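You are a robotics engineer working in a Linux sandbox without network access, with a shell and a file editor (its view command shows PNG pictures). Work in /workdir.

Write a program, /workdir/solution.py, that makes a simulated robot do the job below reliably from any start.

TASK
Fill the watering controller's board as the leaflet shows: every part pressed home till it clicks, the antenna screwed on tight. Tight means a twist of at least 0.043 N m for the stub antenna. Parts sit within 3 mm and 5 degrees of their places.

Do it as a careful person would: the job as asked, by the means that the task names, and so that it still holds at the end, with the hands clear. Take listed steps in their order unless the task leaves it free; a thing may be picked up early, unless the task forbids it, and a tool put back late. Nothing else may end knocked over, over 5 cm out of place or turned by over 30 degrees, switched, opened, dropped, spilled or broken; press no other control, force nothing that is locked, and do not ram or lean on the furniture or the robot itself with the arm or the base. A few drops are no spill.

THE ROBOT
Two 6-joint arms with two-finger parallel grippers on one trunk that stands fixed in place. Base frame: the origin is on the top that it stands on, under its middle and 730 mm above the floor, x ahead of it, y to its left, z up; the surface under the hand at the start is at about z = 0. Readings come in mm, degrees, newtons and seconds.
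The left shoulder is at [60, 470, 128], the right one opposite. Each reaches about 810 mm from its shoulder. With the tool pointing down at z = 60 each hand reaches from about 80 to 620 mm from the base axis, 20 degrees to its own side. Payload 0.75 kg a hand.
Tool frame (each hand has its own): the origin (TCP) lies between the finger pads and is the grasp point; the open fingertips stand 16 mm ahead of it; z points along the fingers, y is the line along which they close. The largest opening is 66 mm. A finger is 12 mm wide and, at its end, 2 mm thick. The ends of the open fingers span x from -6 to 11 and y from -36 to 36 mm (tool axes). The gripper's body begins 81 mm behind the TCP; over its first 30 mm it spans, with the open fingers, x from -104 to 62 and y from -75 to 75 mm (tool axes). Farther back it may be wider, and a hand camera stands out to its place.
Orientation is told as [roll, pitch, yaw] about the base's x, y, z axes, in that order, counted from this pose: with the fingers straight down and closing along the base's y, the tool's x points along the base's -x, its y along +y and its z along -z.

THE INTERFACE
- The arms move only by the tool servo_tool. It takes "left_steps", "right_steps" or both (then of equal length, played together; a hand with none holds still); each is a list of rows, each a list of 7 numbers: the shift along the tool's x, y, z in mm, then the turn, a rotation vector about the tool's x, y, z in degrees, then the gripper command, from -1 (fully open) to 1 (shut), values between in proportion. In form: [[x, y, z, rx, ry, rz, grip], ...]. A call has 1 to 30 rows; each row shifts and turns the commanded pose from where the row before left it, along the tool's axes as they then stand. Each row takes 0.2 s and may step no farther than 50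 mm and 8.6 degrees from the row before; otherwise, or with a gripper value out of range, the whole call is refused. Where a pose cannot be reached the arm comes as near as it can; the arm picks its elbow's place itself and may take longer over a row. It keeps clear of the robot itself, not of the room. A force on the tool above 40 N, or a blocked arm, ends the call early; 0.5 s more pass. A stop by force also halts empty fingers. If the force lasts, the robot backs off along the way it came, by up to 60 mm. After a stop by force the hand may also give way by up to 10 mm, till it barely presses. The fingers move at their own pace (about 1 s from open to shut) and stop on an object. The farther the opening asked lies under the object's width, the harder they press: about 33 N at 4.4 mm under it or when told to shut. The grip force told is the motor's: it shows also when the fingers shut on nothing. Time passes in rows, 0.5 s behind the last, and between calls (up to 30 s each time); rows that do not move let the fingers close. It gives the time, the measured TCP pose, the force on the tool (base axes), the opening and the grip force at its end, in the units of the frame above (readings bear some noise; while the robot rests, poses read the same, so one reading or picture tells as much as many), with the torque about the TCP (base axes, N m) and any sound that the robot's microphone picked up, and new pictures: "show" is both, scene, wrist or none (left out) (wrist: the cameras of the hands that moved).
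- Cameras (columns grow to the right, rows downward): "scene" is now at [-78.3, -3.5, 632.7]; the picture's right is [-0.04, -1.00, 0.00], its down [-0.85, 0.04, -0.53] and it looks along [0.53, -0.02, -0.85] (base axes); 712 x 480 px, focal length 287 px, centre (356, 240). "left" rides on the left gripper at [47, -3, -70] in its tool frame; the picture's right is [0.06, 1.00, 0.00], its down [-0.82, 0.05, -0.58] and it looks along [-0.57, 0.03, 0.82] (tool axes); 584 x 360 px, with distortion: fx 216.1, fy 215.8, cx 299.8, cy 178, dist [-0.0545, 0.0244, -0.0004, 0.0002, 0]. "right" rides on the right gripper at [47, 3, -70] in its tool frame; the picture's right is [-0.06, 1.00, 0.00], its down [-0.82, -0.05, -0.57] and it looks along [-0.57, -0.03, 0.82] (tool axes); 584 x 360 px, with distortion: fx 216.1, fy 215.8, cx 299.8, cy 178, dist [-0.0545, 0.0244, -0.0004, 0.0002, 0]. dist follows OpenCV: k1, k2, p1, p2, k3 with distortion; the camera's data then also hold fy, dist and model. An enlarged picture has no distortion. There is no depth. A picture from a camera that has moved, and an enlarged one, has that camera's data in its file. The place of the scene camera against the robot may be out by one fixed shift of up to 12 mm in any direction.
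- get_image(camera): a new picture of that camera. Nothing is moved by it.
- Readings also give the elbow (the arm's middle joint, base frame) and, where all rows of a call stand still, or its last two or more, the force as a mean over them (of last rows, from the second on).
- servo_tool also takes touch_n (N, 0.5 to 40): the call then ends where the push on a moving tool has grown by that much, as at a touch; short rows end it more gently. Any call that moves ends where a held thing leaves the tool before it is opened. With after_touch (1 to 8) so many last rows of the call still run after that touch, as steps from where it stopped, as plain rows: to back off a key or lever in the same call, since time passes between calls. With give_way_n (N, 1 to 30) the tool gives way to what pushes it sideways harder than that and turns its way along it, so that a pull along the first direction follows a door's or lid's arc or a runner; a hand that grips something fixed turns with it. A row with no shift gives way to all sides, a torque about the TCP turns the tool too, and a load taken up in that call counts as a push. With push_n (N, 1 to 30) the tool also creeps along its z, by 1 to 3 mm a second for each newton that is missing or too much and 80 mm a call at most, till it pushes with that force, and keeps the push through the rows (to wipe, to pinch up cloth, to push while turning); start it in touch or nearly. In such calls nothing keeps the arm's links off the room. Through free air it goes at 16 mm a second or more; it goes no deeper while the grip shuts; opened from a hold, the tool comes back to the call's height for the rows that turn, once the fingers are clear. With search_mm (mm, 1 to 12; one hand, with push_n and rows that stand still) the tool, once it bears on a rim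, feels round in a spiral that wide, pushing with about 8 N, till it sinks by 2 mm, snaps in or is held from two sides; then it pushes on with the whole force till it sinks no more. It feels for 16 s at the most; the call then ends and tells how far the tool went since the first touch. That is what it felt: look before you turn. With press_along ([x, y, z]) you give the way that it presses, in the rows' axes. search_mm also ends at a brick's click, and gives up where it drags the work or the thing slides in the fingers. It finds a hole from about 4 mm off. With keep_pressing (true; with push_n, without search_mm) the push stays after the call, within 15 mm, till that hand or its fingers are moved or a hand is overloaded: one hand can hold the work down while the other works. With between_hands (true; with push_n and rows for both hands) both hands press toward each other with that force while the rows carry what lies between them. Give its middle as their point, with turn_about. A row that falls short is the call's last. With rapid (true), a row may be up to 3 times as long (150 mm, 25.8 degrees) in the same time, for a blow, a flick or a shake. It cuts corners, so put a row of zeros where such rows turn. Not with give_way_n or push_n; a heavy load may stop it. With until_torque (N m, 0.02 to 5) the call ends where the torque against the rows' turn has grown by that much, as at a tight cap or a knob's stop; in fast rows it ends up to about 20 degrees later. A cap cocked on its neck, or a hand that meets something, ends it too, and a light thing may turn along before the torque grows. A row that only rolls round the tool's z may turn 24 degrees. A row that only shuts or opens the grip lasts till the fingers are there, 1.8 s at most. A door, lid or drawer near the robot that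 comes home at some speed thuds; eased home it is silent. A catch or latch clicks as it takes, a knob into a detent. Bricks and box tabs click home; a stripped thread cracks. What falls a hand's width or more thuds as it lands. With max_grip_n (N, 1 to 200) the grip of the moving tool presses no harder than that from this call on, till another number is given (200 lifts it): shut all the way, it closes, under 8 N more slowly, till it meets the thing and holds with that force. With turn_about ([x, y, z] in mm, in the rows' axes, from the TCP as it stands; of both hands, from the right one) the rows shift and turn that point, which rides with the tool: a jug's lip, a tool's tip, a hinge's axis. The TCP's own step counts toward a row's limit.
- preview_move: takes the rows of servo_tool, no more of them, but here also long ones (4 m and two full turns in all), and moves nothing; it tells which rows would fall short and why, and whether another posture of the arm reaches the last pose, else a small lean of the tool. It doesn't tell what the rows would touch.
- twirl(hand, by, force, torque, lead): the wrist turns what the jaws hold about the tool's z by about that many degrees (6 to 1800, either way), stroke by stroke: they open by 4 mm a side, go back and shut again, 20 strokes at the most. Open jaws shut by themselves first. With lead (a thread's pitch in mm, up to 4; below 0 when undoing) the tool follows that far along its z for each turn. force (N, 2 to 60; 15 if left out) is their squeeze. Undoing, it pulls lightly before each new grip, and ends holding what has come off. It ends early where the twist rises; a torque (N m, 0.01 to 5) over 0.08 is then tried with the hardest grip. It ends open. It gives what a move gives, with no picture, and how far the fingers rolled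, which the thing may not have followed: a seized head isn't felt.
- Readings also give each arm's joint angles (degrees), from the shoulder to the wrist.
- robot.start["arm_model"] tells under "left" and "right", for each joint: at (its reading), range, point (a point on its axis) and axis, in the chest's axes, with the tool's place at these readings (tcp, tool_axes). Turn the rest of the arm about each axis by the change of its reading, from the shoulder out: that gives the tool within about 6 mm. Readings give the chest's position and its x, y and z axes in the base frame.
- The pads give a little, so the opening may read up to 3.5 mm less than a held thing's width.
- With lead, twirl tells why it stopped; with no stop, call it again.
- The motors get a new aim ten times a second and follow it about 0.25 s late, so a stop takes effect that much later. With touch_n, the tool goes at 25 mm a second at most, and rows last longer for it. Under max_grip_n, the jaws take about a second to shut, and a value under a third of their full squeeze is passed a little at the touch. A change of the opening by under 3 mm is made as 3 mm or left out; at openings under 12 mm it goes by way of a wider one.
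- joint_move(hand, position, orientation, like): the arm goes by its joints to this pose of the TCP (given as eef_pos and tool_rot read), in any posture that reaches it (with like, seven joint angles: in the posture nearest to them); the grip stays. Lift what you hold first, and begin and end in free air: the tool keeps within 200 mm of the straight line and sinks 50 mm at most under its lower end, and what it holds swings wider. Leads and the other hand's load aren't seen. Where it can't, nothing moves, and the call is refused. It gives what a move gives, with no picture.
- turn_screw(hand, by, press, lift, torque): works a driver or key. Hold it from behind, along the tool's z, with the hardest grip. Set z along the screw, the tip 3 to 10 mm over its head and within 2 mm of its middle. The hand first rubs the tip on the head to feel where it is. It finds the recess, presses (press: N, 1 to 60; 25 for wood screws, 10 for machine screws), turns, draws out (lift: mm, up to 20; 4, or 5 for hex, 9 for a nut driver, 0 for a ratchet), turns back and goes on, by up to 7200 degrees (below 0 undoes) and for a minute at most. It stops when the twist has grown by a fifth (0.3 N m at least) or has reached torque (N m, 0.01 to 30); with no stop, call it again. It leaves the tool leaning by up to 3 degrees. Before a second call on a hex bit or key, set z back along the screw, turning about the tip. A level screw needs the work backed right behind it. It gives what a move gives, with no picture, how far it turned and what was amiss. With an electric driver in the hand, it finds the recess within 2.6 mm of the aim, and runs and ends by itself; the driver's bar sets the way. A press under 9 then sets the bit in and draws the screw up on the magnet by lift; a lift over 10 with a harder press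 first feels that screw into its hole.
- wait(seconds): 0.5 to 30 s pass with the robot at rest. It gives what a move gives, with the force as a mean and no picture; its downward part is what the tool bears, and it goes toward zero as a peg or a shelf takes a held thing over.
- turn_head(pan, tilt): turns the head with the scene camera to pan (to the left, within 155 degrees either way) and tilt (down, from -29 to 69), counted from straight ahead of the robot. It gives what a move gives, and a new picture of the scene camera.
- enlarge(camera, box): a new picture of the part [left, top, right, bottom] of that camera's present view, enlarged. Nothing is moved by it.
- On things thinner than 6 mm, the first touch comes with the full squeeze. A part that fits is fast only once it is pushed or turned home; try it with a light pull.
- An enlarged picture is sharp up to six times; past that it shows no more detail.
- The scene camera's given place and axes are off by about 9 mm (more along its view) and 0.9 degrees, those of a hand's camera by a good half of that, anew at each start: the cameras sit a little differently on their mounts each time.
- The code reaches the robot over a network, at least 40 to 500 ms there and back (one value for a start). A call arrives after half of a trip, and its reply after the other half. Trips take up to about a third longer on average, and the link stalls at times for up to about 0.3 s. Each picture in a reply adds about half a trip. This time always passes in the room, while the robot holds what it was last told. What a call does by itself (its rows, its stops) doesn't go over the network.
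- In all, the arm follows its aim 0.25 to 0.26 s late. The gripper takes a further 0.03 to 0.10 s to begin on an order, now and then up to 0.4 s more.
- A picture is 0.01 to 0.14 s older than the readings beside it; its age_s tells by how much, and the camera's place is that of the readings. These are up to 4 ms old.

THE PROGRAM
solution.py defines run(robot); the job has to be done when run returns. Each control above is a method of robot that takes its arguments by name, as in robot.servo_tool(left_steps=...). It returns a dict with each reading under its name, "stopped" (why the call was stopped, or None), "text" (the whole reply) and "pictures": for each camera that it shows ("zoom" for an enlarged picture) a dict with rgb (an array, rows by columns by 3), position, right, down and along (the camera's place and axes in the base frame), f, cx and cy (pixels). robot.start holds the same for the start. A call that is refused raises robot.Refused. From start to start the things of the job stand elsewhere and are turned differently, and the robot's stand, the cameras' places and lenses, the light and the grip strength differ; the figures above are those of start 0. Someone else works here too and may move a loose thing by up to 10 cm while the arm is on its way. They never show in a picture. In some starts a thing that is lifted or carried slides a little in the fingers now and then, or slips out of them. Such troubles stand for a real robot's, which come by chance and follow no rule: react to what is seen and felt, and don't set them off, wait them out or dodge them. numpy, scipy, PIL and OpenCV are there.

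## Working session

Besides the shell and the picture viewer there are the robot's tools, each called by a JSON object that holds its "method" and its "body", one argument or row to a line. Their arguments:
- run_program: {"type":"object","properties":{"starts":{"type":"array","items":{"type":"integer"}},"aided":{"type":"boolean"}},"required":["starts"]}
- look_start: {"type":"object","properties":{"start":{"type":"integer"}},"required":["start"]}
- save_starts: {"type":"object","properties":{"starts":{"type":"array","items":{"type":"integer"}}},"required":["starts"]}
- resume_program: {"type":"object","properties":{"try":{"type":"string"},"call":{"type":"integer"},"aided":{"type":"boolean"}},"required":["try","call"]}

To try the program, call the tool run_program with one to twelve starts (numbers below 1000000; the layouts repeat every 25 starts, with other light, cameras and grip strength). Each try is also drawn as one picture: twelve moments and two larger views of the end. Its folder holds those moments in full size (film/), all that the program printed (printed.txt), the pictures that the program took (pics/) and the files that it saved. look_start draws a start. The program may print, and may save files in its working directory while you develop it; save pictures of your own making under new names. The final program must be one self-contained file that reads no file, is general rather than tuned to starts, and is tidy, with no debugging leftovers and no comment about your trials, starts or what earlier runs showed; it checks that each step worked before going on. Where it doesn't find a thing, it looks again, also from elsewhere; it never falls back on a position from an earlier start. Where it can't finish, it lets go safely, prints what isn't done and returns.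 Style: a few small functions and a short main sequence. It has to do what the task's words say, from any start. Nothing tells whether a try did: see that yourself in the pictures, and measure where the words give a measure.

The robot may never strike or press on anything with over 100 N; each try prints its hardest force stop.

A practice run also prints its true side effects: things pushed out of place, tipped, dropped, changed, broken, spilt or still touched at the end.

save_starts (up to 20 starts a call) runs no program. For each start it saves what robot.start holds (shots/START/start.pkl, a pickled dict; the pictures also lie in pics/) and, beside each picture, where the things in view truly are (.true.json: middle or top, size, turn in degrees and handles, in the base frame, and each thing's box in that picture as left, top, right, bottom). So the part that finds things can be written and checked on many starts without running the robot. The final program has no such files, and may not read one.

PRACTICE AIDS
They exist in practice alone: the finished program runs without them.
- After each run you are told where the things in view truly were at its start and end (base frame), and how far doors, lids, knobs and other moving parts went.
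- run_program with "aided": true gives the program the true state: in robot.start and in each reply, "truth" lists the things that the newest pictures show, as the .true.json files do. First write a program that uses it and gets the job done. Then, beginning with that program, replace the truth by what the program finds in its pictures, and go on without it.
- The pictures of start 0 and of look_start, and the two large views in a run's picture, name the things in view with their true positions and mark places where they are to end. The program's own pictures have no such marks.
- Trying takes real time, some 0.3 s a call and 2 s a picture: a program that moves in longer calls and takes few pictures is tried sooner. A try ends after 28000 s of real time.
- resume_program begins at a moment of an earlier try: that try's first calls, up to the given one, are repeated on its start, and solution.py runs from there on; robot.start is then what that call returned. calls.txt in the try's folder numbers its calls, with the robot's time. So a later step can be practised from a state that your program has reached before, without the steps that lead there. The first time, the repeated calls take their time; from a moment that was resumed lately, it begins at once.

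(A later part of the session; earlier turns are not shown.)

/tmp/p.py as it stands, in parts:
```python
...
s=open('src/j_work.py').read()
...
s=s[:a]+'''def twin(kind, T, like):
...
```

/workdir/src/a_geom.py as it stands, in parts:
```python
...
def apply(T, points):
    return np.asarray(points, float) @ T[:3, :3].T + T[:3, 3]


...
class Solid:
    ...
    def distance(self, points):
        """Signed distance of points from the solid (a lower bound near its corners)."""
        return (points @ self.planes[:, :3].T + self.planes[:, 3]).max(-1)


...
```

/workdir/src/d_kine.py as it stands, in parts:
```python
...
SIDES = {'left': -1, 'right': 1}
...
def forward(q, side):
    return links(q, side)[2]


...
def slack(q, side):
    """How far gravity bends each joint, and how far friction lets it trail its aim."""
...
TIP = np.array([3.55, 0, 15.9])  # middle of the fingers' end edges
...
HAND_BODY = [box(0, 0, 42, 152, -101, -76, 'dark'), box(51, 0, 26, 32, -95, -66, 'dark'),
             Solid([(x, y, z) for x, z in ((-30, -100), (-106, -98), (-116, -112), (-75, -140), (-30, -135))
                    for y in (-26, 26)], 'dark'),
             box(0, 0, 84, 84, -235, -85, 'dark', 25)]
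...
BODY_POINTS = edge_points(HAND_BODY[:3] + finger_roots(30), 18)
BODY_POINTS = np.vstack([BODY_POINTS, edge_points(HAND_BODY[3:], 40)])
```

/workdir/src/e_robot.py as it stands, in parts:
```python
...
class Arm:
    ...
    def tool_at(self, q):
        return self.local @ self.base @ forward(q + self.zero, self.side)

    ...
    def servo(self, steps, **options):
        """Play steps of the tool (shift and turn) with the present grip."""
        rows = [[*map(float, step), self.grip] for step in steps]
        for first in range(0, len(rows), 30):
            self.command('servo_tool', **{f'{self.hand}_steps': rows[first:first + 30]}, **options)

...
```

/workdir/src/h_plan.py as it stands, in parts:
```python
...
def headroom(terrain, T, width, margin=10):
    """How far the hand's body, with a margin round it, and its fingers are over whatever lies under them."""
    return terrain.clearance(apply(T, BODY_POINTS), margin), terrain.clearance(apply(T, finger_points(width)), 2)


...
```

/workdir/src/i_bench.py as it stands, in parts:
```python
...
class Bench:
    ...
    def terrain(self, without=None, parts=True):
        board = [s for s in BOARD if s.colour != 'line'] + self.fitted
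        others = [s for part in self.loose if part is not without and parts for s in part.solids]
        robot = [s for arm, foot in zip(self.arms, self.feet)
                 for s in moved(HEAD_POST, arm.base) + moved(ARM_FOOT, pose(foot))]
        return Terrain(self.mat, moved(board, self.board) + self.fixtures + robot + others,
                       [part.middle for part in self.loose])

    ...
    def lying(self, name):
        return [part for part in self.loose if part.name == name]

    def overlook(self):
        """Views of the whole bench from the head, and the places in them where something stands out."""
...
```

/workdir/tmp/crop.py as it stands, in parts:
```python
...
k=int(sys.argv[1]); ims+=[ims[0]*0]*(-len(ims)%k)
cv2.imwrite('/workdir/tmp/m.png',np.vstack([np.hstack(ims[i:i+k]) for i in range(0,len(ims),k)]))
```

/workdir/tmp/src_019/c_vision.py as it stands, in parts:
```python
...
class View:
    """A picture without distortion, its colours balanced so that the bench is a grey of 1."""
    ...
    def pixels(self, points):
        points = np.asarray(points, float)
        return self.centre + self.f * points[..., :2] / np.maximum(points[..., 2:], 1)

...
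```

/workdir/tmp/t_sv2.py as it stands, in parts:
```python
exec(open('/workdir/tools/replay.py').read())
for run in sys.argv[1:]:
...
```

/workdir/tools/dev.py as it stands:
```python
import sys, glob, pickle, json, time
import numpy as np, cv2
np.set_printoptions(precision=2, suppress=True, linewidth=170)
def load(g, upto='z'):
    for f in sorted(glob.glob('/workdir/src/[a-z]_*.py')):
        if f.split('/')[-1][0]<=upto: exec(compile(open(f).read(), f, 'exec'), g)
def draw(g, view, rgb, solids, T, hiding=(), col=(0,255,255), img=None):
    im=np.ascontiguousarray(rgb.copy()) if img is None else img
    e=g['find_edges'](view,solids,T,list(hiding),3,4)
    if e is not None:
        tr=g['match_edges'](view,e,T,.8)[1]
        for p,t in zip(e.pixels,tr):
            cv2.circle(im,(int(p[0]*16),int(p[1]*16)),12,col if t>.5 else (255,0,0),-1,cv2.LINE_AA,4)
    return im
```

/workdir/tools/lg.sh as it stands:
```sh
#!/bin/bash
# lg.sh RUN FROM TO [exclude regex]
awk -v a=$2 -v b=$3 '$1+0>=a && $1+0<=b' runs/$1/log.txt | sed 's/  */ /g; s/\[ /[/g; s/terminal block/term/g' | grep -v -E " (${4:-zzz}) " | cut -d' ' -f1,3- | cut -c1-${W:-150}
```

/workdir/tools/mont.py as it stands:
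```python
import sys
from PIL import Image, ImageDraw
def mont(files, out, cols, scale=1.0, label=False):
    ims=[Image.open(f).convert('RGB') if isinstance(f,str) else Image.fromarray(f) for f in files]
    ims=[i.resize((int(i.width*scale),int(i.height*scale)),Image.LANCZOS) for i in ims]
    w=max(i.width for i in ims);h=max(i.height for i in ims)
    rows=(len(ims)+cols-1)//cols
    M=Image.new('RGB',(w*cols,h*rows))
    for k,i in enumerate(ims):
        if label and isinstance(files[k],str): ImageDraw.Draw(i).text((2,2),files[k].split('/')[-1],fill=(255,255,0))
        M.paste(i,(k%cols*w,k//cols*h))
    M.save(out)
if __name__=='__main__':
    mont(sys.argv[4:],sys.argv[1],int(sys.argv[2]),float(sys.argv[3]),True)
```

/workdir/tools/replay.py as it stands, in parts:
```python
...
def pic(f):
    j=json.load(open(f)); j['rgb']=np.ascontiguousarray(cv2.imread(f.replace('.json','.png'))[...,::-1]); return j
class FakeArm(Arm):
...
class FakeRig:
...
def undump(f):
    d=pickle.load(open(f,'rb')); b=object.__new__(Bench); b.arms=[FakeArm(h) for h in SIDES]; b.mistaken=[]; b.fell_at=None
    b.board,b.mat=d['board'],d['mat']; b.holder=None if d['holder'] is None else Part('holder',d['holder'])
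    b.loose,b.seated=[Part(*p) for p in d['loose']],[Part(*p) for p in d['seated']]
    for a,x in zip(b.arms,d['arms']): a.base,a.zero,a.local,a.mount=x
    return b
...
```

View /workdir/runs/024_start59/film.png

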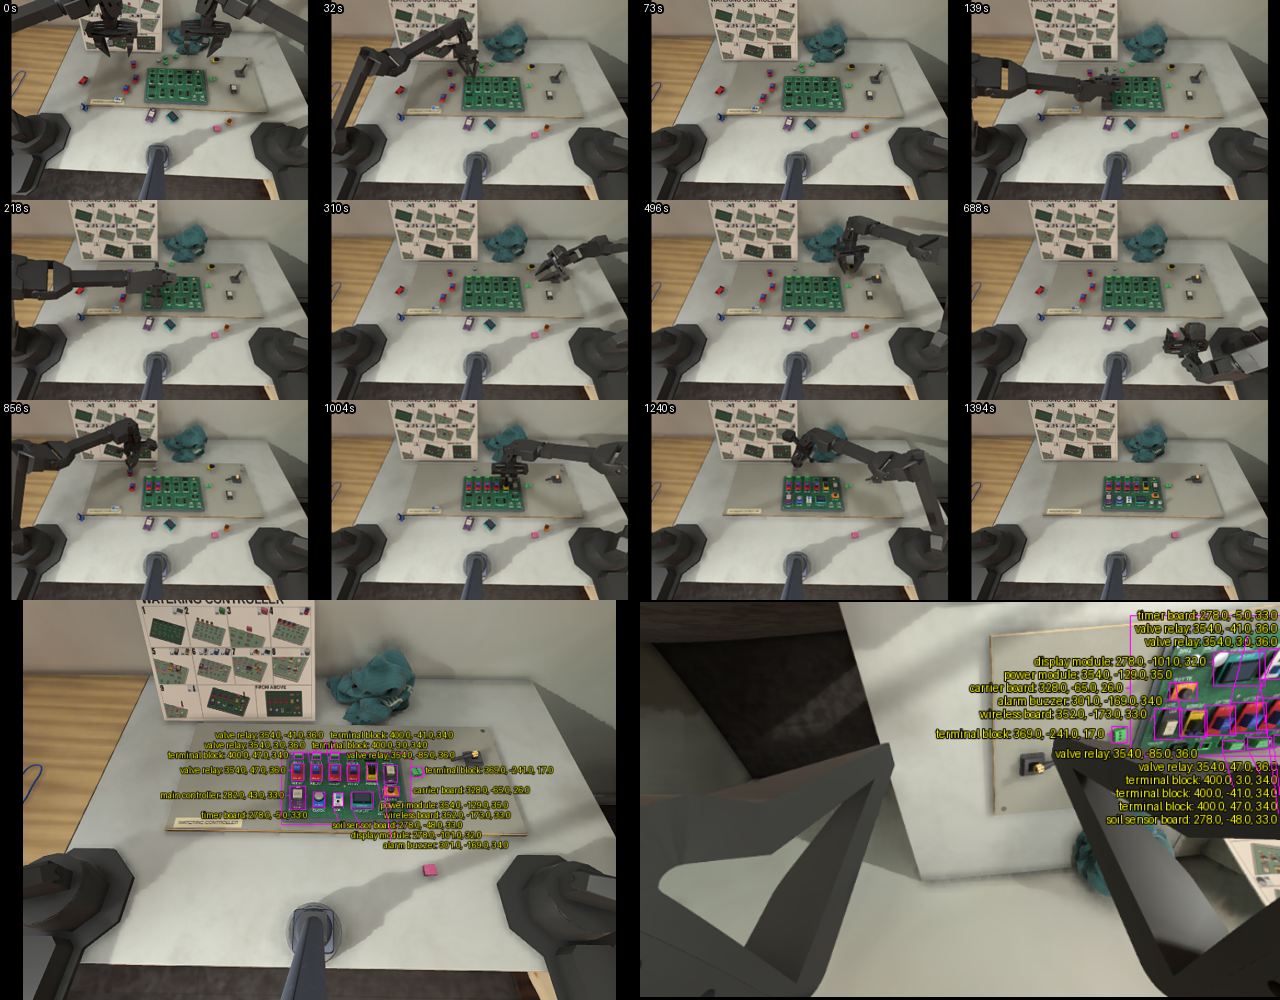

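```bash
cd /workdir; W=200 tools/lg.sh 024_start59 175 470 "step|wiggled|seat|push|peck|held|home|sight|board" | grep -v "cost -" | cut -c1-190 | head -90; ls runs/024_start59/*.pkl | grep bench
```

```text
177 ===== term [20. 72.] [375.3 -235.1 17.5]
177 plan right 85 20.00 lean 50.57 40.00 to [409. -80.4 24. ] 0.00 cost 13.90
179 plan right 85 20.00 lean 50.51 40.00 to [409. -80.4 24. ] 0.00 cost 11.88
187 at part [3.4 -0.1 9.1]
187 TROUBLE something is in the way to the term
191 ===== term [20. 72.] [375.4 -235.2 17.3]
191 plan right 150 20.00 lean 10.55 10.00 to [289.5 -258. 17.2] 90.00 cost 14.43
194 plan right 150 20.00 lean 10.69 10.00 to [289.5 -258. 17.2] 90.00 cost 12.43
202 at part [3.5 0.4 8.3]
202 TROUBLE something is in the way to the term
206 ===== term [20. 72.] [375.8 -235.7 17.4]
206 plan right 511 21.00 lean 0.66 0.00 to [289.5 -258. 17.2] 90.00 cost 14.75
208 plan right 511 21.00 lean 0.96 0.00 to [289.5 -258. 17.2] 90.00 cost 12.73
216 at part [4.6 0.3 8.6]
216 TROUBLE something is in the way to the term
220 ===== term [20. 72.] [375.8 -235.6 17.6]
220 plan right 95 20.00 lean 20.92 20.00 to [289.5 -258. 17.2] 90.00 cost 14.93
222 plan right 95 20.00 lean 20.61 20.00 to [289.5 -258. 17.2] 90.00 cost 12.93
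230 at part [3.2 1.2 7.7]
230 TROUBLE something is in the way to the term
234 ===== term [20. 72.] [376.1 -235.7 17.5]
234 plan right 241 21.00 lean 0.59 0.00 to [289.5 -258. 17.2] 90.00 cost 15.51
236 plan right 241 21.00 lean 0.63 0.00 to [289.5 -258. 17.2] 90.00 cost 13.50
244 at part [3. 1.2 8. ]
244 TROUBLE something is in the way to the term
248 ===== term [20. 72.] [376. -235.6 17.5]
248 plan right 528 21.00 lean 29.89 30.00 to [289.5 -258. 17.2] 90.00 cost 16.86
250 plan right 528 21.00 lean 29.82 30.00 to [289.5 -258. 17.2] 90.00 cost 14.86
252 plan right 528 21.00 lean 29.73 30.00 to [289.5 -258. 17.2] 90.00 cost 0.86
258 at part [3.4 1.4 9.4]
258 TROUBLE something is in the way to the term
258 GAVE UP term something is in the way to the term
262 ===== fuse [64. 72.] [133.3 -227.8 6.2]
262 plan right 171 26.00 lean 50.31 40.00 to [408.3 -124.4 24. ] 0.00 cost 6.59
264 plan right 171 26.00 lean 49.59 40.00 to [408.3 -124.4 24. ] 0.00 cost 4.49
271 at part [3.9 1.8 4.4]
271 TROUBLE something is in the way to the fuse
275 ===== fuse [64. 72.] [134. -226.6 6.1]
275 plan right 328 26.00 lean 39.63 50.00 to [408.3 -124.4 24. ] 0.00 cost 7.35
278 plan right 328 26.00 lean 39.94 50.00 to [408.3 -124.4 24. ] 0.00 cost 5.33
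285 at part [3.9 1.1 4.4]
285 TROUBLE something is in the way to the fuse
289 ===== fuse [64. 72.] [133.2 -226.6 6.2]
289 plan right 171 26.00 lean 50.14 40.00 to [408.3 -124.4 24. ] 0.00 cost 10.53
292 plan right 171 26.00 lean 49.79 40.00 to [408.3 -124.4 24. ] 0.00 cost 8.53
297 at part [4.3 0.4 4.2]
297 TROUBLE something is in the way to the fuse
301 ===== fuse [64. 72.] [134.1 -226.4 6.2]
301 plan right 328 26.00 lean 39.79 50.00 to [408.3 -124.4 24. ] 0.00 cost 11.36
304 plan right 328 26.00 lean 39.77 50.00 to [408.3 -124.4 24. ] 0.00 cost 9.33
311 at part [4.7 1.4 3.2]
311 TROUBLE something is in the way to the fuse
315 ===== fuse [64. 72.] [133. -226.8 6.3]
315 plan right 170 26.00 lean 50.05 40.00 to [408.3 -124.4 24. ] 0.00 cost 14.52
318 plan right 170 26.00 lean 49.66 40.00 to [408.3 -124.4 24. ] 0.00 cost 12.54
323 at part [5.4 2.1 4.5]
323 TROUBLE something is in the way to the fuse
327 ===== fuse [64. 72.] [133.9 -226.4 6.1]
327 plan right 328 26.00 lean 39.66 50.00 to [408.3 -124.4 24. ] 0.00 cost 15.35
330 plan right 328 26.00 lean 39.75 50.00 to [408.3 -124.4 24. ] 0.00 cost 13.33
337 at part [5.3 0.5 4.3]
337 TROUBLE something is in the way to the fuse
341 ===== fuse [64. 72.] [133.5 -227. 6.2]
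341 plan right 171 26.00 lean 50.19 40.00 to [408.3 -124.4 24. ] 0.00 cost 18.53
344 plan right 171 26.00 lean 49.70 40.00 to [408.3 -124.4 24. ] 0.00 cost 16.50
349 at part [4.1 1.1 1.8]
349 TROUBLE something is in the way to the fuse
353 ===== fuse [64. 72.] [134. -226.3 6.2]
353 plan right 328 26.00 lean 39.70 50.00 to [408.3 -124.4 24. ] 0.00 cost 19.34
356 plan right 328 26.00 lean 39.76 50.00 to [408.3 -124.4 24. ] 0.00 cost 17.33
361 at part [4.7 2.2 4.8]
361 TROUBLE something is in the way to the fuse
361 GAVE UP fuse something is in the way to the fuse
365 ===== relay [-112. 26.] [350.6 384.8 11.9]
365 plan left 838 46.00 lean 30.57 39.44 to [304.5 260.4 26.7] 110.56 cost 16.88
369 plan left 838 46.00 lean 29.94 39.44 to [304.5 260.4 26.7] 110.56 cost 14.87
372 at part [0.8 -0.2 -0.4]
373 gripped 44.80 46.00 [0.5 1.2 -1.2]
380 put [0. 0. 0.1 -0.1 0. 0.1] [0.5 -3.5 4.9]
383 ===== relay [-112. 26.] [310. 270. 22.6]
383 plan left 221 19.00 lean 60.56 50.00 to [364.8 52.2 24. ] 0.00 cost 7.16
385 plan left 221 19.00 lean 60.74 50.00 to [364.8 52.2 24. ] 0.00 cost 5.20
388 at part [1.2 -0. -0.2]
389 gripped 17.90 19.00 [0.3 -1.2 -0.3]
403 reply servo_tool heard: snap
406 ===== relay [-68. 26.] [303.6 169.3 23.1]
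406 plan left 201 19.00 lean 9.55 10.00 to [364.2 8.2 24. ] 0.00 cost 0.82
411 at part [0.1 0.1 0.8]
412 gripped 17.90 19.00 [-0.5 0.2 0.3]
427 reply servo_tool heard: snap
runs/024_start59/bench_159.pkl
runs/024_start59/bench_173.pkl
runs/024_start59/bench_187.pkl
runs/024_start59/bench_202.pkl
runs/024_start59/bench_216.pkl
runs/024_start59/bench_230.pkl
runs/024_start59/bench_244.pkl
runs/024_start59/bench_258.pkl
runs/024_start59/bench_271.pkl
runs/024_start59/bench_285.pkl
runs/024_start59/bench_297.pkl
runs/024_start59/bench_311.pkl
runs/024_start59/bench_323.pkl
runs/024_start59/bench_337.pkl
runs/024_start59/bench_349.pkl
runs/024_start59/bench_361.pkl
runs/024_start59/bench_52.pkl
runs/024_start59/bench_704.pkl
runs/024_start59/bench_710.pkl
runs/024_start59/bench_716.pkl
runs/024_start59/bench_722.pkl
runs/024_start59/bench_728.pkl
runs/024_start59/bench_734.pkl
runs/024_start59/bench_740.pkl
runs/024_start59/bench_746.pkl
```

```bash
cd /workdir; cat > tmp/t_lag.py <<'E'
import sys; sys.path.insert(0,'/workdir/tools')
from replay import *
np.set_printoptions(precision=1,suppress=True,linewidth=200)
S=pickle.load(open(f'runs/{sys.argv[1]}/servo.pkl','rb'))
for c,side,q0,a0,path,aim,trail,q,held in S:
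    if int(sys.argv[2])<=c<=int(sys.argv[3]):
        sag,band=slack(q,side); lag=aim-(q-sag+band*trail)
        print(c,side,len(path),'q',q,'lag',lag,'mm',apply(forward(q+lag,side),TIP)-apply(forward(q,side),TIP),'range',path.min(0).round(),path.max(0).round() if len(path)>8 else '')
E
python tmp/t_lag.py 024_start59 143 160; grep -n "reply" runs/024_start59/log.txt | grep -v snap | cut -c1-260; sed -n 148,153p runs/024_start59/calls.txt | cut -c1-300
```

```text
143 1 1 q [ 66.5  30.7  86.7 -48.3  51.9 -90.5] lag [ 0.1  0.3 -0.4 -0.1  0.2 -0.1] mm [-0.1  1.5 -0.1] range [ 67.  31.  87. -48.  52. -91.] 
144 1 3 q [ 66.7  31.2  87.  -49.3  51.5 -89.4] lag [-0.1  0.6 -0.2  0.1 -0.2 -0. ] mm [ 0.4  0.6 -4.5] range [ 66.  31.  87. -49.  51. -90.] 
149 1 3 q [ 69.2  27.4  88.3 -47.5  54.8 -89.8] lag [ 0.   0.  -0.   0.2  0.1  0.1] mm [-0.8 -0.1 -0.8] range [ 67.  27.  88. -48.  52. -90.] 
150 1 19 q [   7.2   15.6  117.1   52.1   67.8 -131.4] lag [ 0.2  2.2  0.1 -0.5 -0.5 -0. ] mm [ -4.2  -0.9 -15.3] range [   7.    8.   88.  -47.   55. -131.] [ 69.  26. 117.  52.  67. -90.]
152 1 1 q [   7.1   15.7  117.    52.9   67.6 -132.6] lag [ 0.2  3.   0.8 -0.5 -0.8 -0.4] mm [ -8.6  -2.1 -22.9] range [   7.   18.  118.   53.   67. -133.] 
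154 1 1 q [   7.1   15.3  117.5   53.1   67.1 -133.2] lag [ 0.1  3.8  1.2 -0.7 -1.   0.1] mm [-12.   -3.6 -28.9] range [   7.   18.  118.   53.   67. -133.] 
156 1 2 q [  11.5   16.2  117.7   56.3   64.2 -134.1] lag [-1.2  4.3  2.  -0.9 -1.3 -0.2] mm [-12.6 -13.4 -36.5] range [   9.   17.  119.   54.   63. -134.] 
157 1 8 q [  11.    19.2  119.9   56.9   61.5 -134.7] lag [ 0.2  3.9  0.9 -0.2 -0.7 -0.6] mm [-12.9  -2.8 -27. ] range [  12.   17.  118.   56.   61. -135.] 
158 1 3 q [  11.6   19.4  119.5   57.2   61.7 -135. ] lag [ 0.4  3.8  0.8 -0.1 -0.7 -0.6] mm [-12.8  -1.5 -26.4] range [  11.   20.  120.   57.   61. -135.] 
159 1 3 q [  11.8   19.7  119.5   57.4   61.8 -135.5] lag [ 0.3  3.6  0.7 -0.3 -0.8 -0.1] mm [-11.6  -2.6 -25.3] range [  12.   20.  120.   57.   61. -135.] 
148 298.5 s servo_tool
149 300.1 s servo_tool
150 305.1 s servo_tool
151 305.5 s enlarge
152 307.5 s servo_tool
153 308.4 s enlarge
```

```bash
cd /workdir; python tmp/t_lag.py 024_start59 160 205 | cut -c1-135;  grep "reply" runs/024_start59/log.txt | cut -c1-200 | grep -v "heard: snap$"; python - <<'E'
import json,glob
for f in sorted(glob.glob('/workdir/runs/024_start59/*')):
    if not f.endswith(('.pkl','.jpg')): print(f)
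E
```

```text
163 1 3 q [   6.1    8.6  115.6   54.1   69.3 -132.6] lag [ 0.3  3.3  1.  -0.7 -0.8 -0.4] mm [ -7.   -1.1 -26.6] range [   6.   11.  11
164 1 5 q [   6.9   13.9  117.5   52.8   67.5 -132.3] lag [ 0.3  3.7  0.9 -0.3 -0.8 -0.3] mm [ -9.2  -1.1 -26.1] range [   6.    9.  11
166 1 5 q [   7.    13.9  117.5   53.    67.4 -133. ] lag [ 0.3  3.7  0.6 -0.3 -0.9 -0. ] mm [ -7.6  -1.  -25.5] range [   7.   10.  11
168 1 5 q [   7.    13.6  117.4   52.8   67.4 -132.9] lag [ 0.3  3.9  0.8 -0.2 -0.8 -0.1] mm [ -8.9  -0.9 -27.5] range [   7.   10.  11
170 1 3 q [  10.1   16.4  118.1   55.5   63.8 -134. ] lag [ 0.3  3.8  1.2  0.  -0.8 -0.5] mm [-12.6  -1.6 -27.8] range [   8.   15.  11
171 1 7 q [  11.9   18.7  119.3   57.    62.  -135.1] lag [ 0.2  3.8  0.9  0.1 -0.8 -0.5] mm [-11.7  -2.2 -26.7] range [  10.   17.  11
172 1 3 q [  11.9   19.3  119.4   57.2   61.8 -135.1] lag [ 0.2  3.6  0.7 -0.1 -0.7 -0.5] mm [-10.7  -2.4 -25.1] range [  12.   19.  11
173 1 2 q [  11.9   19.2  119.4   56.9   61.7 -135.3] lag [ 0.1  3.7  0.6  0.2 -0.6 -0.3] mm [ -9.7  -1.7 -24.2] range [  12.   20.  11
177 1 3 q [   5.7    7.8  115.1   53.5   70.3 -132.5] lag [ 0.5  3.   1.3 -0.6 -1.2 -0.1] mm [ -7.3  -0.2 -26.4] range [   6.   10.  11
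178 1 5 q [   7.    13.9  117.3   53.    67.4 -132.9] lag [ 0.3  3.6  0.8 -0.3 -0.8 -0.1] mm [ -9.   -1.3 -25.9] range [   6.    8.  11
180 1 5 q [   7.    13.7  117.4   53.    67.5 -132.9] lag [ 0.3  3.8  0.8 -0.3 -1.  -0.1] mm [ -8.4  -1.4 -27.1] range [   7.   10.  11
182 1 5 q [   7.1   14.2  117.4   53.    67.3 -132.8] lag [ 0.2  3.4  0.8 -0.3 -0.7 -0.2] mm [ -8.3  -1.5 -24.5] range [   7.   10.  11
184 1 3 q [  10.4   16.5  118.1   55.5   63.8 -133.8] lag [ 0.   3.8  1.2 -0.1 -0.7 -0.7] mm [-12.2  -3.3 -28. ] range [   8.   16.  11
185 1 7 q [  11.7   18.7  119.2   57.    61.8 -134.9] lag [ 0.2  3.9  1.   0.  -0.6 -0.8] mm [-12.9  -2.2 -27.2] range [  11.   17.  11
186 1 3 q [  11.8   19.1  119.2   57.4   61.9 -135.1] lag [ 0.3  3.8  0.8 -0.2 -0.7 -0.6] mm [-12.6  -2.6 -26.9] range [  12.   19.  11
187 1 3 q [  11.8   19.1  119.4   57.1   61.7 -135. ] lag [ 0.3  3.9  0.7 -0.1 -0.6 -0.7] mm [-12.1  -1.9 -26.4] range [  12.   20.  11
191 1 3 q [   6.4    7.5  115.3   53.9   69.4 -131.5] lag [ 0.4  3.3  0.9 -0.7 -0.7 -0.2] mm [ -6.4  -0.9 -26.4] range [   7.   10.  11
193 1 34 q [ 30.4   5.4 109.9   8.2  57.1  98.2] lag [-0.   3.3  1.3  1.  -0.6 -1. ] mm [ -9.   -2.  -28.1] range [   6.    4.  111.   
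195 1 4 q [ 29.8   5.8 110.6   8.9  56.8  97.4] lag [ 0.3  3.6  0.8  0.8 -0.4 -0.5] mm [ -9.   -0.1 -27.7] range [ 30.   4. 110.   8.  
197 1 2 q [ 30.1   7.  110.6   9.   56.9  97.5] lag [ 0.2  3.4  0.8  0.7 -0.3 -0.5] mm [ -8.9  -0.9 -26. ] range [ 30.   7. 111.   9.  
199 1 2 q [ 30.5   8.7 112.    9.4  52.9  97.1] lag [ 0.4  3.4  1.   0.8 -0.7 -0.5] mm [-10.3  -0.9 -27. ] range [ 31.   9. 112.   9.  
200 1 7 q [ 31.2  11.3 113.    9.6  50.1  97.1] lag [ 0.2  3.4  1.   1.2 -0.3 -0.9] mm [-12.8  -2.2 -26.6] range [ 31.   9. 112.  10.  
201 1 3 q [ 31.2  11.7 113.2   9.9  50.2  96.8] lag [ 0.2  3.4  0.9  1.2 -0.3 -0.8] mm [-12.5  -2.3 -25.8] range [ 31.  12. 113.  10.  
202 1 2 q [ 31.2  11.8 113.2  10.   50.3  96.9] lag [ 0.2  3.3  0.9  1.2 -0.4 -0.9] mm [-11.8  -2.1 -25. ] range [ 31.  12. 113.  10.  
474 922s   reply servo_tool heard: snap | stopped in row 2 (left hand): the force on the tool passed its limit at 40 N (the readings are from after the stop); the commanded pose is now the measured on
/workdir/runs/024_start59/calls.txt
/workdir/runs/024_start59/film
/workdir/runs/024_start59/film.png
/workdir/runs/024_start59/log.txt
/workdir/runs/024_start59/pics
/workdir/runs/024_start59/printed.txt
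/workdir/runs/024_start59/solution.py
```

```bash
cd /workdir; cat > tmp/t_hit.py <<'E'
import sys; sys.path.insert(0,'/workdir/tools')
from replay import *
np.set_printoptions(precision=1,suppress=True,linewidth=200)
b=undump('runs/024_start59/bench_159.pkl'); S=pickle.load(open('runs/024_start59/servo.pkl','rb'))
ant=b.lying('antenna')[0]; top=apply(ant.pose,(0,0,62)); print(top); arm=b.arms[1]; arm.local=np.eye(4)
for c,side,q0,a0,path,aim,trail,q,held in S:
    if c in(150,152,154,156,157,159):
        for qq in (q,path[-1]):
            T=arm.tool_at(qq); p=apply(inv(T),top); print(c,p,[round(s.distance(p)) for s in HAND_BODY],round(headroom(b.terrain(),T,20)[0]),end=' | ')
        print()
print(len(BODY_POINTS))
E
python tmp/t_hit.py; cd runs/024_start59; ls pics | sed -n 1,400p | grep -E "^(14[0-9]|15[0-9]|16[0-9])_" | tr '\n' ' '
```

```text
[ 415.7 -379.    77.9]
150 [ 60.9  -0.  -84.9] [40, -3, 91, 19] -15 | 150 [ 49.8  -2.3 -94.7] [29, 0, 80, 8] -29 | 
152 [ 61.    2.3 -85.7] [40, -3, 91, 19] -15 | 152 [ 48.1  -3.  -96.5] [27, 2, 78, 6] -32 | 
154 [ 61.5   1.5 -85.3] [40, -3, 91, 19] -15 | 154 [ 47.2  -5.3 -96.5] [26, 2, 77, 5] -32 | 
156 [  74.1    6.5 -110.9] [53, 16, 104, 32] 43 | 156 [  47.5   -5.3 -121.2] [27, 26, 78, 6] -30 | 
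157 [  51.2   -5.4 -124.1] [30, 29, 81, 9] -29 | 157 [  47.5   -5.3 -134.2] [33, 39, 78, 6] 9 | 
159 [  53.6   -3.1 -129.7] [33, 35, 84, 12] 16 | 159 [  47.5   -5.3 -134.2] [33, 39, 78, 6] 9 | 
345
144_zoom.json 144_zoom.png 147_zoom.json 147_zoom.png 157_zoom.json 157_zoom.png 164_zoom.json 164_zoom.png 166_zoom.json 166_zoom.png 168_zoom.json 168_zoom.png 
```

```bash
cd /workdir; W=200 tools/lg.sh 024_start59 698 716 "step|wiggled|seat|push|peck|held|home|board"; echo; grep found runs/024_start70/log.txt | cut -c1-90 | tail -14;  W=230 tools/lg.sh 024_start70 284 420 "step|wiggled|seat|push|peck|held|home|zz" | grep -v "^[0-9]* found"
```

```text
698 ===== antenna [108. 73.] [416. -379.5 46.9]
698 plan right 271 12.66 lean 1.07 0.00 to [408.7 -168.4 31. ] 0.00 cost 0.29
700 sight antenna 0.79 305.90 moved [-2. 15.1 -8.5] 178.21 tilt 117.03 drop 6.75 #137
700 plan right 681 12.66 lean 17.03 5.81 to [318.5 -300.8 20. ] 94.19 cost 20.18
702 sight antenna 0.71 505.50 moved [3.6 1.3 -14. ] 19.32 tilt 97.81 drop -8.00 #138
702 plan right 684 12.66 lean 2.19 5.81 to [318.5 -300.8 20. ] 94.19 cost 24.68
704 sight antenna 0.77 674.12 moved [-0.4 2. -3. ] 6.97 tilt 104.78 drop -10.50 #139
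704 TROUBLE there is no way to take the antenna
708 ===== antenna [108. 73.] [417.2 -361.1 21.4]
710 sight antenna 0.77 639.91 moved [1. 2.3 -2.5] 4.11 tilt 108.84 drop -11.25 #140
710 TROUBLE there is no way to take the antenna
714 ===== antenna [108. 73.] [418.2 -358.7 18.9]
716 sight antenna 0.76 764.65 moved [0.1 0.1 0.2] 0.08 tilt 108.80 drop -11.00 #141
716 TROUBLE there is no way to take the antenna

52 63s found soil board [328.9 350.2  20.7] 0.94 0.83 593.35
52 63s found wireless board [-62.8 -97.4   9.3] 1.58 0.86 250.98
52 63s found terminal block [ 507.  -226.    17.4] 90.06 0.76 591.68
52 63s found terminal block [484.7 174.   17.2] 90.29 0.76 586.17
52 63s found terminal block [437.7 134.1  17.3] 89.14 0.70 556.91
52 63s found knob [ 501.5 -332.9   19.2] 0.79 0.75 304.04
52 63s found knob [ 192.2 -218.3    9.5] 90.94 0.65 228.57
313 530s found wireless board [568.9 156.6   9.3] 178.57 0.60 356.31
335 610s found wireless board [581.2 104.6  11.2] 164.95 0.63 328.62
359 698s found wireless board [ -62.5 -126.7    9.3] 1.31 0.87 232.57
383 783s found wireless board [585.9 266.    9.1] 178.85 0.60 274.81
583 1152s found knob [ 191.9 -233.6    9.3] 88.95 0.62 211.03
609 1226s found knob [ 250.9 -160.3   39.8] 90.84 0.68 180.51
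632 1285s found knob [ 513.4 -177.    19.2] 179.72 0.53 161.16
285 reply servo_tool heard: snap
288 ===== wireless board [108. 24.] [-62.8 -97.4 9.3]
288 plan right 72 22.00 lean 8.78 10.00 to [354.1 -152.4 24. ] 0.00 cost 1.75
291 sight wireless board 0.34 154.24 moved [-26.6 -6.3 7.7] 171.64 tilt 87.27 drop 0.25 #62
294 sight wireless board 0.50 156.80 moved [-30.2 5.5 11.6] 99.32 tilt 88.46 drop 2.25 #63
296 sight wireless board 0.36 119.28 moved [2.4 -12.8 -0.4] 174.90 tilt 175.82 drop -1.25 #64
296 TROUBLE the wireless board is not where it was seen
304 board 0.75 [327.9 -44.8 24.2]
313 ===== wireless board [108. 24.] [568.9 156.6 9.3]
313 plan left 663 48.00 lean 11.40 50.64 to [378. 249.7 27.1] 119.36 cost 32.17
315 sight wireless board 0.54 276.33 moved [-21.2 -9.8 11.9] 70.65 tilt 114.75 drop -0.50 #65
317 sight wireless board 0.49 210.31 moved [15.3 -1.3 4.9] 75.77 tilt 113.05 drop 0.50 #66
319 sight wireless board 0.42 194.64 moved [4.9 0.2 6.3] 36.71 tilt 144.48 drop 0.25 #67
319 TROUBLE the wireless board is not where it was seen
326 board 0.75 [327.8 -44.8 24.2]
335 ===== wireless board [108. 24.] [581.2 104.6 11.2]
335 plan left 678 26.00 lean 19.41 20.00 to [378. 242. 28.7] 180.00 cost 34.04
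337 sight wireless board 0.50 241.74 moved [-3.8 2.3 -0.3] 5.10 tilt 164.89 drop -0.50 #68
337 plan left 671 26.00 lean 13.70 10.00 to [378. 242. 28.7] 180.00 cost 33.43
339 sight wireless board 0.50 227.12 moved [-7.9 0.1 0.5] 76.89 tilt 116.80 drop -0.25 #69
341 sight wireless board 0.57 297.56 moved [-13.4 14.5 2. ] 84.96 tilt 108.68 drop -2.75 #70
343 sight wireless board 0.37 143.16 moved [22.1 -10.5 -7.4] 167.60 tilt 175.79 drop -1.00 #71
343 TROUBLE the wireless board is not where it was seen
350 board 0.76 [327.8 -44.8 24.2]
359 ===== wireless board [108. 24.] [-62.5 -126.7 9.3]
359 plan right 76 22.00 lean 1.31 0.00 to [354. -152.3 24. ] 0.00 cost 1.20
362 sight wireless board 0.33 132.91 moved [2.5 1.9 -0.4] 177.93 tilt 178.90 drop -0.25 #72
365 sight wireless board 0.43 199.52 moved [-31. 10.4 0.3] 166.79 tilt 38.19 drop -2.25 #73
367 sight wireless board 0.46 213.81 moved [-5.4 -19.7 20.7] 136.19 tilt 89.10 drop 3.75 #74
367 TROUBLE the wireless board is not where it was seen
374 board 0.76 [327.9 -44.8 24.1]
383 ===== wireless board [108. 24.] [585.9 266. 9.1]
383 plan left 305 26.00 lean 1.15 0.00 to [432. 266. 28.7] 180.00 cost 35.61
384 reply servo_tool stopped in row 18 (left hand): the force on the tool passed its limit at 42 N (the readings are from after the stop); the commanded pose is now the measured one
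384 TROUBLE stopped in row 18 (left hand): the force on the tool passed its limit at 42 N (the readings are from after the stop); the commanded pose is now the measured one
388 ===== wireless board [108. 24.] [585.9 266. 9.1]
388 plan left 305 26.00 lean 1.15 0.00 to [432. 266. 28.7] 180.00 cost 35.61
391 reply servo_tool stopped in row 7 (left hand): the force on the tool passed its limit at 40 N (the readings are from after the stop); the commanded pose is now the measured one
391 TROUBLE stopped in row 7 (left hand): the force on the tool passed its limit at 40 N (the readings are from after the stop); the commanded pose is now the measured one
395 ===== wireless board [108. 24.] [585.9 266. 9.1]
395 plan left 305 26.00 lean 1.15 0.00 to [432. 266. 28.7] 180.00 cost 35.61
398 reply servo_tool stopped in row 8 (left hand): the force on the tool passed its limit at 43 N (the readings are from after the stop); the commanded pose is now the measured one
398 TROUBLE stopped in row 8 (left hand): the force on the tool passed its limit at 43 N (the readings are from after the stop); the commanded pose is now the measured one
402 ===== wireless board [108. 24.] [585.9 266. 9.1]
402 plan left 305 26.00 lean 1.15 0.00 to [432. 266. 28.7] 180.00 cost 35.61
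405 reply servo_tool stopped in row 8 (left hand): the force on the tool passed its limit at 45 N (the readings are from after the stop); the commanded pose is now the measured one
405 TROUBLE stopped in row 8 (left hand): the force on the tool passed its limit at 45 N (the readings are from after the stop); the commanded pose is now the measured one
405 GAVE UP wireless board stopped in row 8 (left hand): the force on the tool passed its limit at 45 N (the readings are from after the stop); the commanded pose is now the measured one
409 ===== power module [64. 26.] [318.5 -236.2 22.5]
409 plan right 68 16.00 lean 0.44 0.00 to [355.1 -108.3 24. ] 0.00 cost 0.44
414 sight power module 0.84 1288.58 moved [-1.2 0.1 0.8] 0.75 tilt 0.45 drop 0.75 #75
414 plan right 68 16.00 lean 0.45 0.00 to [355.1 -108.3 24. ] 0.00 cost -1.56
417 at part [0. -0.3 -0.6]
418 gripped 14.90 16.00 [0. -0.4 -0.7]
```

View /workdir/runs/024_start70/film.png

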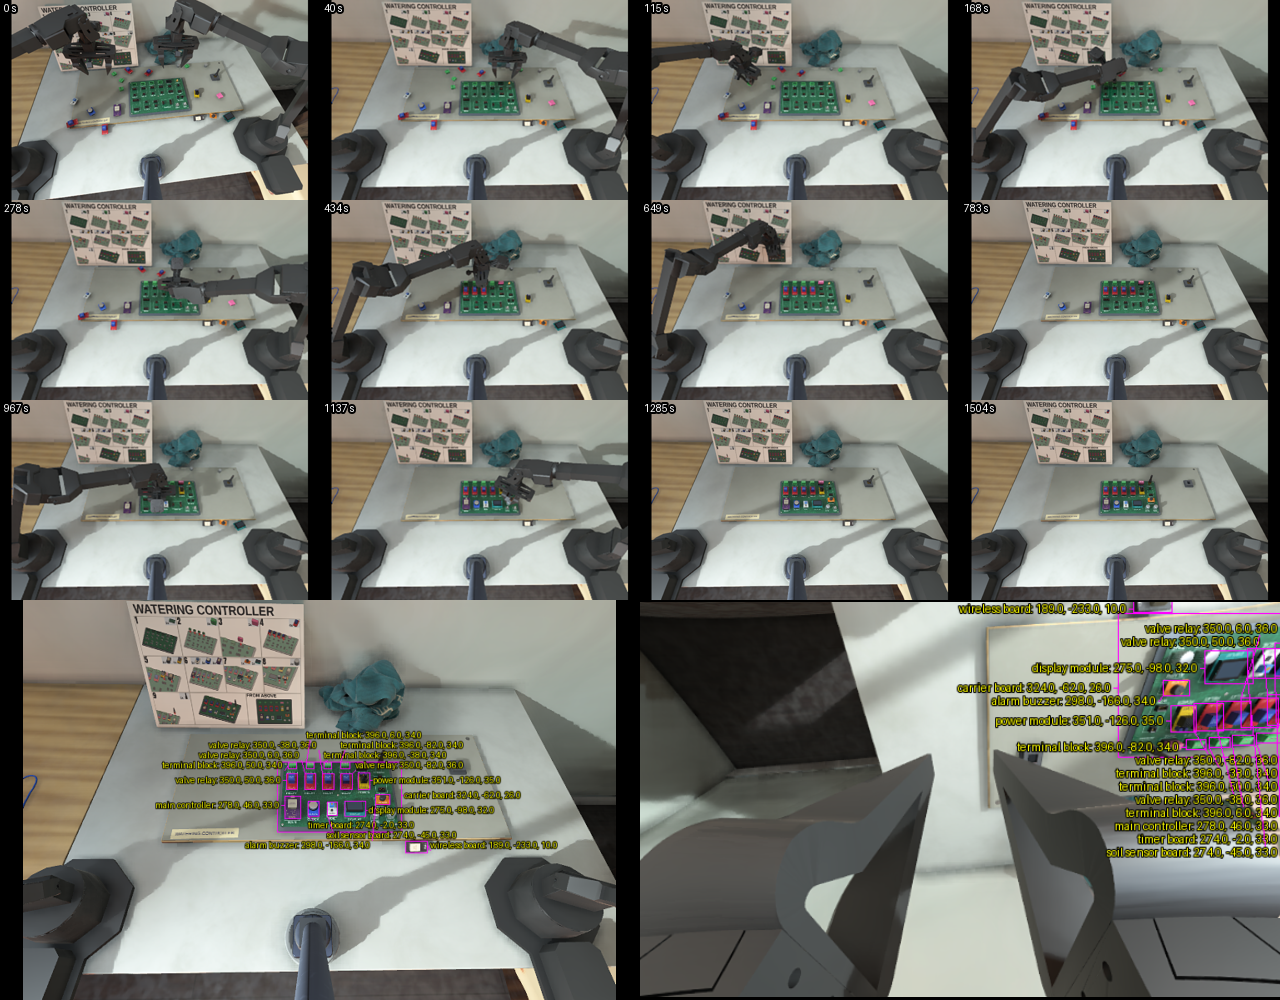

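```bash
cd /workdir; grep "found knob" runs/024_start60/log.txt; cat > tmp/t_beh.py <<'E'
exec(open('/workdir/tools/replay.py').read())
ims=[]
for run in sys.argv[1:]:
    b=object.__new__(Bench); b.rig=FakeRig(run); b.arms=[FakeArm(h) for h in SIDES]
    b.camera=b.board=b.mat=b.fell_at=b.holder=None; b.loose,b.seated,b.mistaken=[],[],[]
    scene=pic(b.rig.q[0]); views,places=b.overlook(); v=View(scene,b.rig.greys['scene']); im=cv2.resize(scene['rgb'],None,fx=1.1,fy=1.1)
    for p in places:
        x,y=(v.pixels(apply(inv(b.camera),p))*1.1).astype(int); cv2.circle(im,(int(x),int(y)),3,(255,0,0) if apply(inv(b.mat),p)[1]>170 else (0,255,255),-1)
    for u in range(-500,501,100):
        x,y=(v.pixels(apply(inv(b.camera)@b.mat,(u,160,0)))*1.1).astype(int); cv2.putText(im,str(u//100),(int(x)-4,int(y)+10),0,.35,(0,0,0),1)
    ims.append(im[:500])
cv2.imwrite('tmp/m.png',np.vstack([np.hstack(ims[i:i+2]) for i in range(0,len(ims),2)])[...,::-1])
E
python tmp/t_beh.py 024_start{60,70,57,74}
```

```text
71 87s found knob [ 542.  -230.5    9.2] 89.52 0.77 299.38
71 87s found knob [454.9 -42.1  19.4] 0.69 0.74 270.75
```

View /workdir/tmp/m.png

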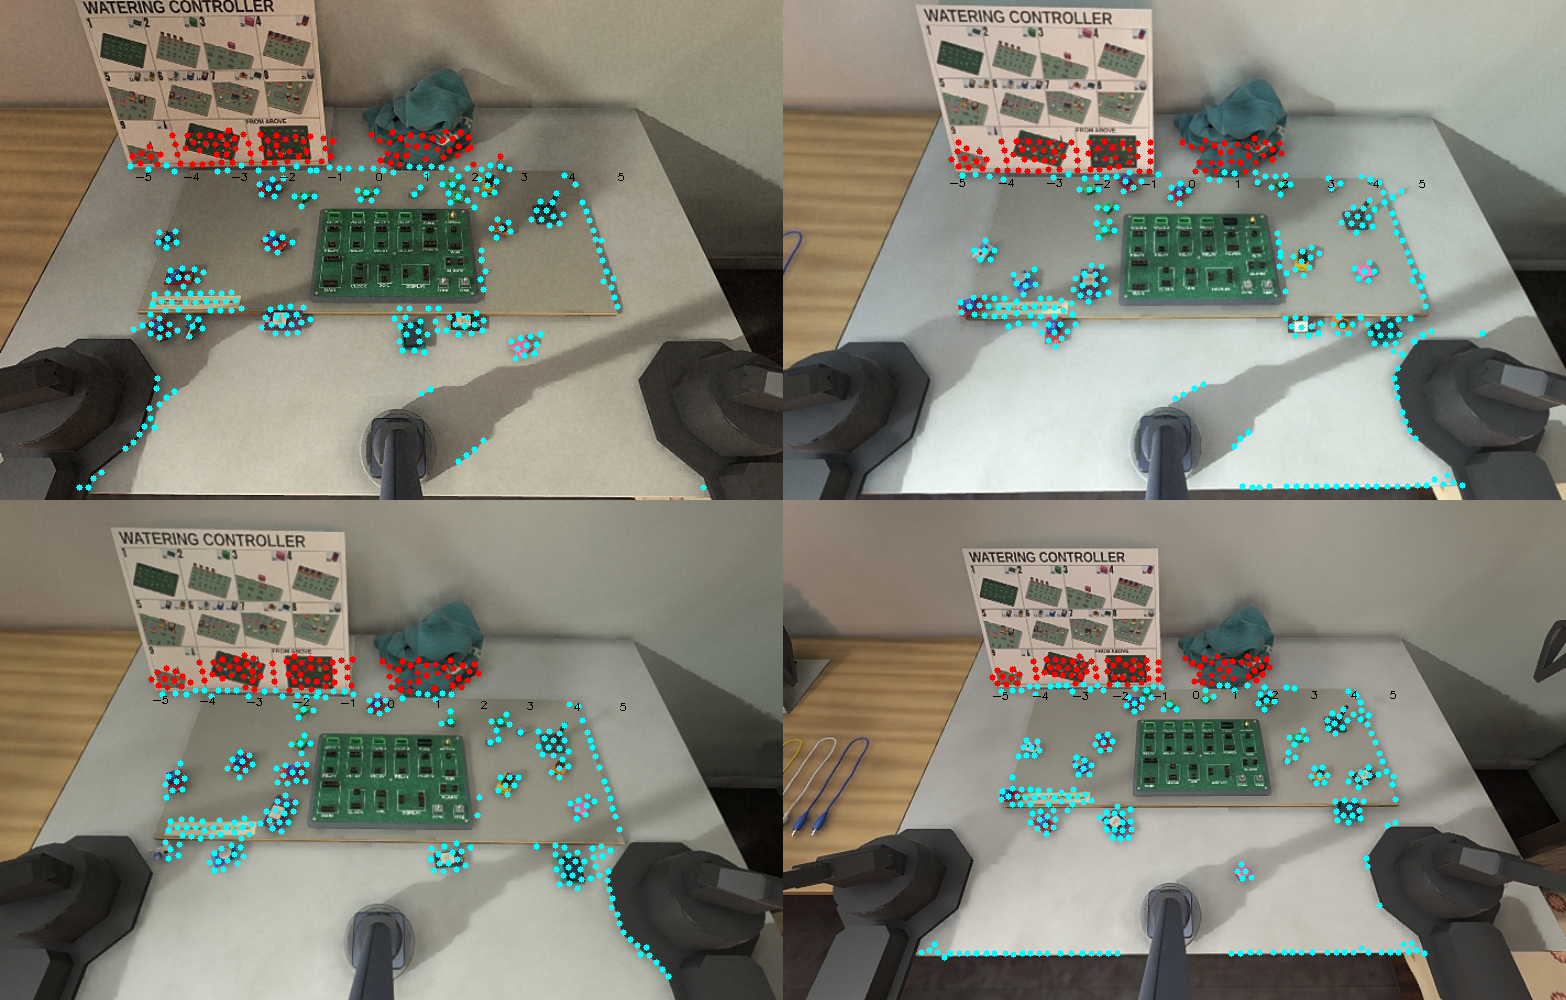

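```bash
cd /workdir; W=130 tools/lg.sh 024_start87 215 280 "step|seat|wiggled|board|zz"; echo; W=130 tools/lg.sh 024_start50 215 280 "step|seat|wiggled|board|zz";  W=130 tools/lg.sh 024_start59 465 476 "seat|board|zz"
```

```text
215 sight fuse 0.89 743.66 moved [-1. -1.8 -0.2] 0.63 tilt 90.29 drop -0.50 #38
215 plan right 369 26.00 lean 50.29 40.00 to [373.5 -73.4 24. ] 0.00 cost 4.50
219 at part [-0.4 -1.2 -0.2]
220 gripped 24.80 26.00 [0.4 -0. -0.1]
222 held 0.86 [0.3 -0. -0.7 0.1 0. -0.1] gap 24.80 #39
225 held 0.90 [0.4 0. -0.8 -0. 0. -0. ] gap 24.80 #40
227 held 0.91 [0.3 0.1 -0.4 -0.1 -0. -0. ] gap 24.80 #42
232 peck [0. 0.] [-0.3 -0.8 5.9 -0.3 0.9 -0.1] [4.5 9.9 11.2]
235 held 0.91 [-0.1 0. 0.2 -0.1 0.1 -0. ] gap 24.80 #44
240 peck [0. 0.] [-0.1 -0.8 5.7 0.4 0.5 -0.3] [4.5 4.9 10.4]
243 held 0.91 [0.1 0. -0.3 -0.1 0. -0.1] gap 24.80 #46
248 peck [0. 1.] [-0.1 -0.8 5.7 -0.2 0.5 -0.2] [3.7 6.1 11.7]
251 held 0.92 [-0. 0. 0. -0.1 -0. -0. ] gap 24.80 #48
256 peck [0. -1.] [-0.4 -0.9 5.4 -0.1 0.5 0.2] [2.6 3.2 11.1]
259 held 0.91 [0. 0. 0.1 -0.1 0. -0. ] gap 24.80 #50
264 peck [1. 0.] [-0. -0.9 5.5 -0.1 0.6 0.6] [3.3 3.2 10.4]
267 held 0.92 [0. 0. -0. -0.1 0. -0. ] gap 24.80 #52
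272 peck [-1. 0.] [-0. -0.6 5.5 0. 0.4 -0.7] [3.5 3.3 9. ]
275 held 0.91 [0.1 0. -0.2 -0. -0. -0.1] gap 24.80 #54
275 TROUBLE the fuse does not go into its socket

215 ===== fuse [64. 72.] [164.5 -240.2 6.3]
215 plan right 170 26.00 lean 50.24 40.00 to [401.2 -120.8 24. ] 0.00 cost 6.11
218 sight fuse 0.90 661.07 moved [0.4 -1.1 0. ] 0.67 tilt 90.30 drop 0.00 #39
218 plan right 170 26.00 lean 50.30 40.00 to [401.2 -120.8 24. ] 0.00 cost 4.12
221 at part [-0.8 0.5 0.4]
222 gripped 24.90 26.00 [0.1 -0.2 0.3]
224 held 0.91 [0.9 -0. -1.2 -0.1 0. 0.2] gap 24.90 #40
227 held 0.89 [0.2 0. -0.5 0. -0. -0.1] gap 24.90 #41
229 held 0.89 [0.2 0. -0.3 -0. -0. -0.1] gap 24.90 #43
234 peck [0. 0.] [-0.3 -0.1 5.1 0.5 -0.8 -0.6] [0.8 0.7 10.7]
237 held 0.91 [0. 0. -0. -0. -0. -0.] gap 24.90 #45
242 peck [0. 0.] [-0.2 0. 5.7 0.6 -0.4 -0.5] [3.4 1.8 8. ]
245 held 0.91 [0. 0. -0. -0. -0. -0.] gap 24.90 #47
250 peck [0. 1.] [-0.2 0.2 6. 0.4 -1.2 0. ] [4.1 5.5 9.1]
253 held 0.92 [0. 0. 0. -0.1 0. 0.1] gap 24.90 #49
258 peck [0. -1.] [-0.4 -0.1 5.6 0.5 -0. -0.8] [1. -3.8 8.1]
261 held 0.92 [-0.1 0. 0.1 -0.1 0. 0. ] gap 24.90 #51
266 peck [1. 0.] [-0.4 -0.4 5.5 0.4 -0.6 -1.4] [2.9 5.2 12.4]
269 held 0.91 [0.1 0. -0.2 -0. -0. -0. ] gap 24.90 #53
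274 peck [-1. 0.] [-0.4 -0.1 5. 0.4 -0.8 -0.9] [1.1 -0.1 13.5]
277 held 0.91 [-0. -0. -0. -0. -0. -0.] gap 24.90 #55
277 TROUBLE the fuse does not go into its socket
465 step [-0.3 -0.4 12.5]
466 step [-1.5 0.5 9. ]
467 step [0.4 0.2 7.7]
468 wiggled [-0.4 -0.5 2.1] [3.4 -6.2 6.9]
468 peck [0. 0.] [-0.4 -0.5 2.1 -0.1 0.2 -0.3] [3.4 -6.2 6.9]
469 push 10 [-0.4 -0.5 2. ] [5.3 -9.5 15.5]
470 push 14 [-0.3 -0.6 1.9] [-6.2 7.4 13.1]
471 push 18 [-0.4 -0.7 1.8] [-1.9 0.6 18.7]
472 push 22 [-0.4 -0.6 1.8] [-5.7 7.2 19.2]
473 push 26 [-0.4 -0.7 1.7] [-2.3 0.8 23.3]
474 reply servo_tool heard: snap | stopped in row 2 (left hand): the force on the tool passed its limit at 40 N (the readings are 
474 push 30 [-0.5 0.1 0.6] [-3.5 4.5 -1.5]
474 home [-0.5 0.1 0.6 0.7 0.8 -0.4]
```

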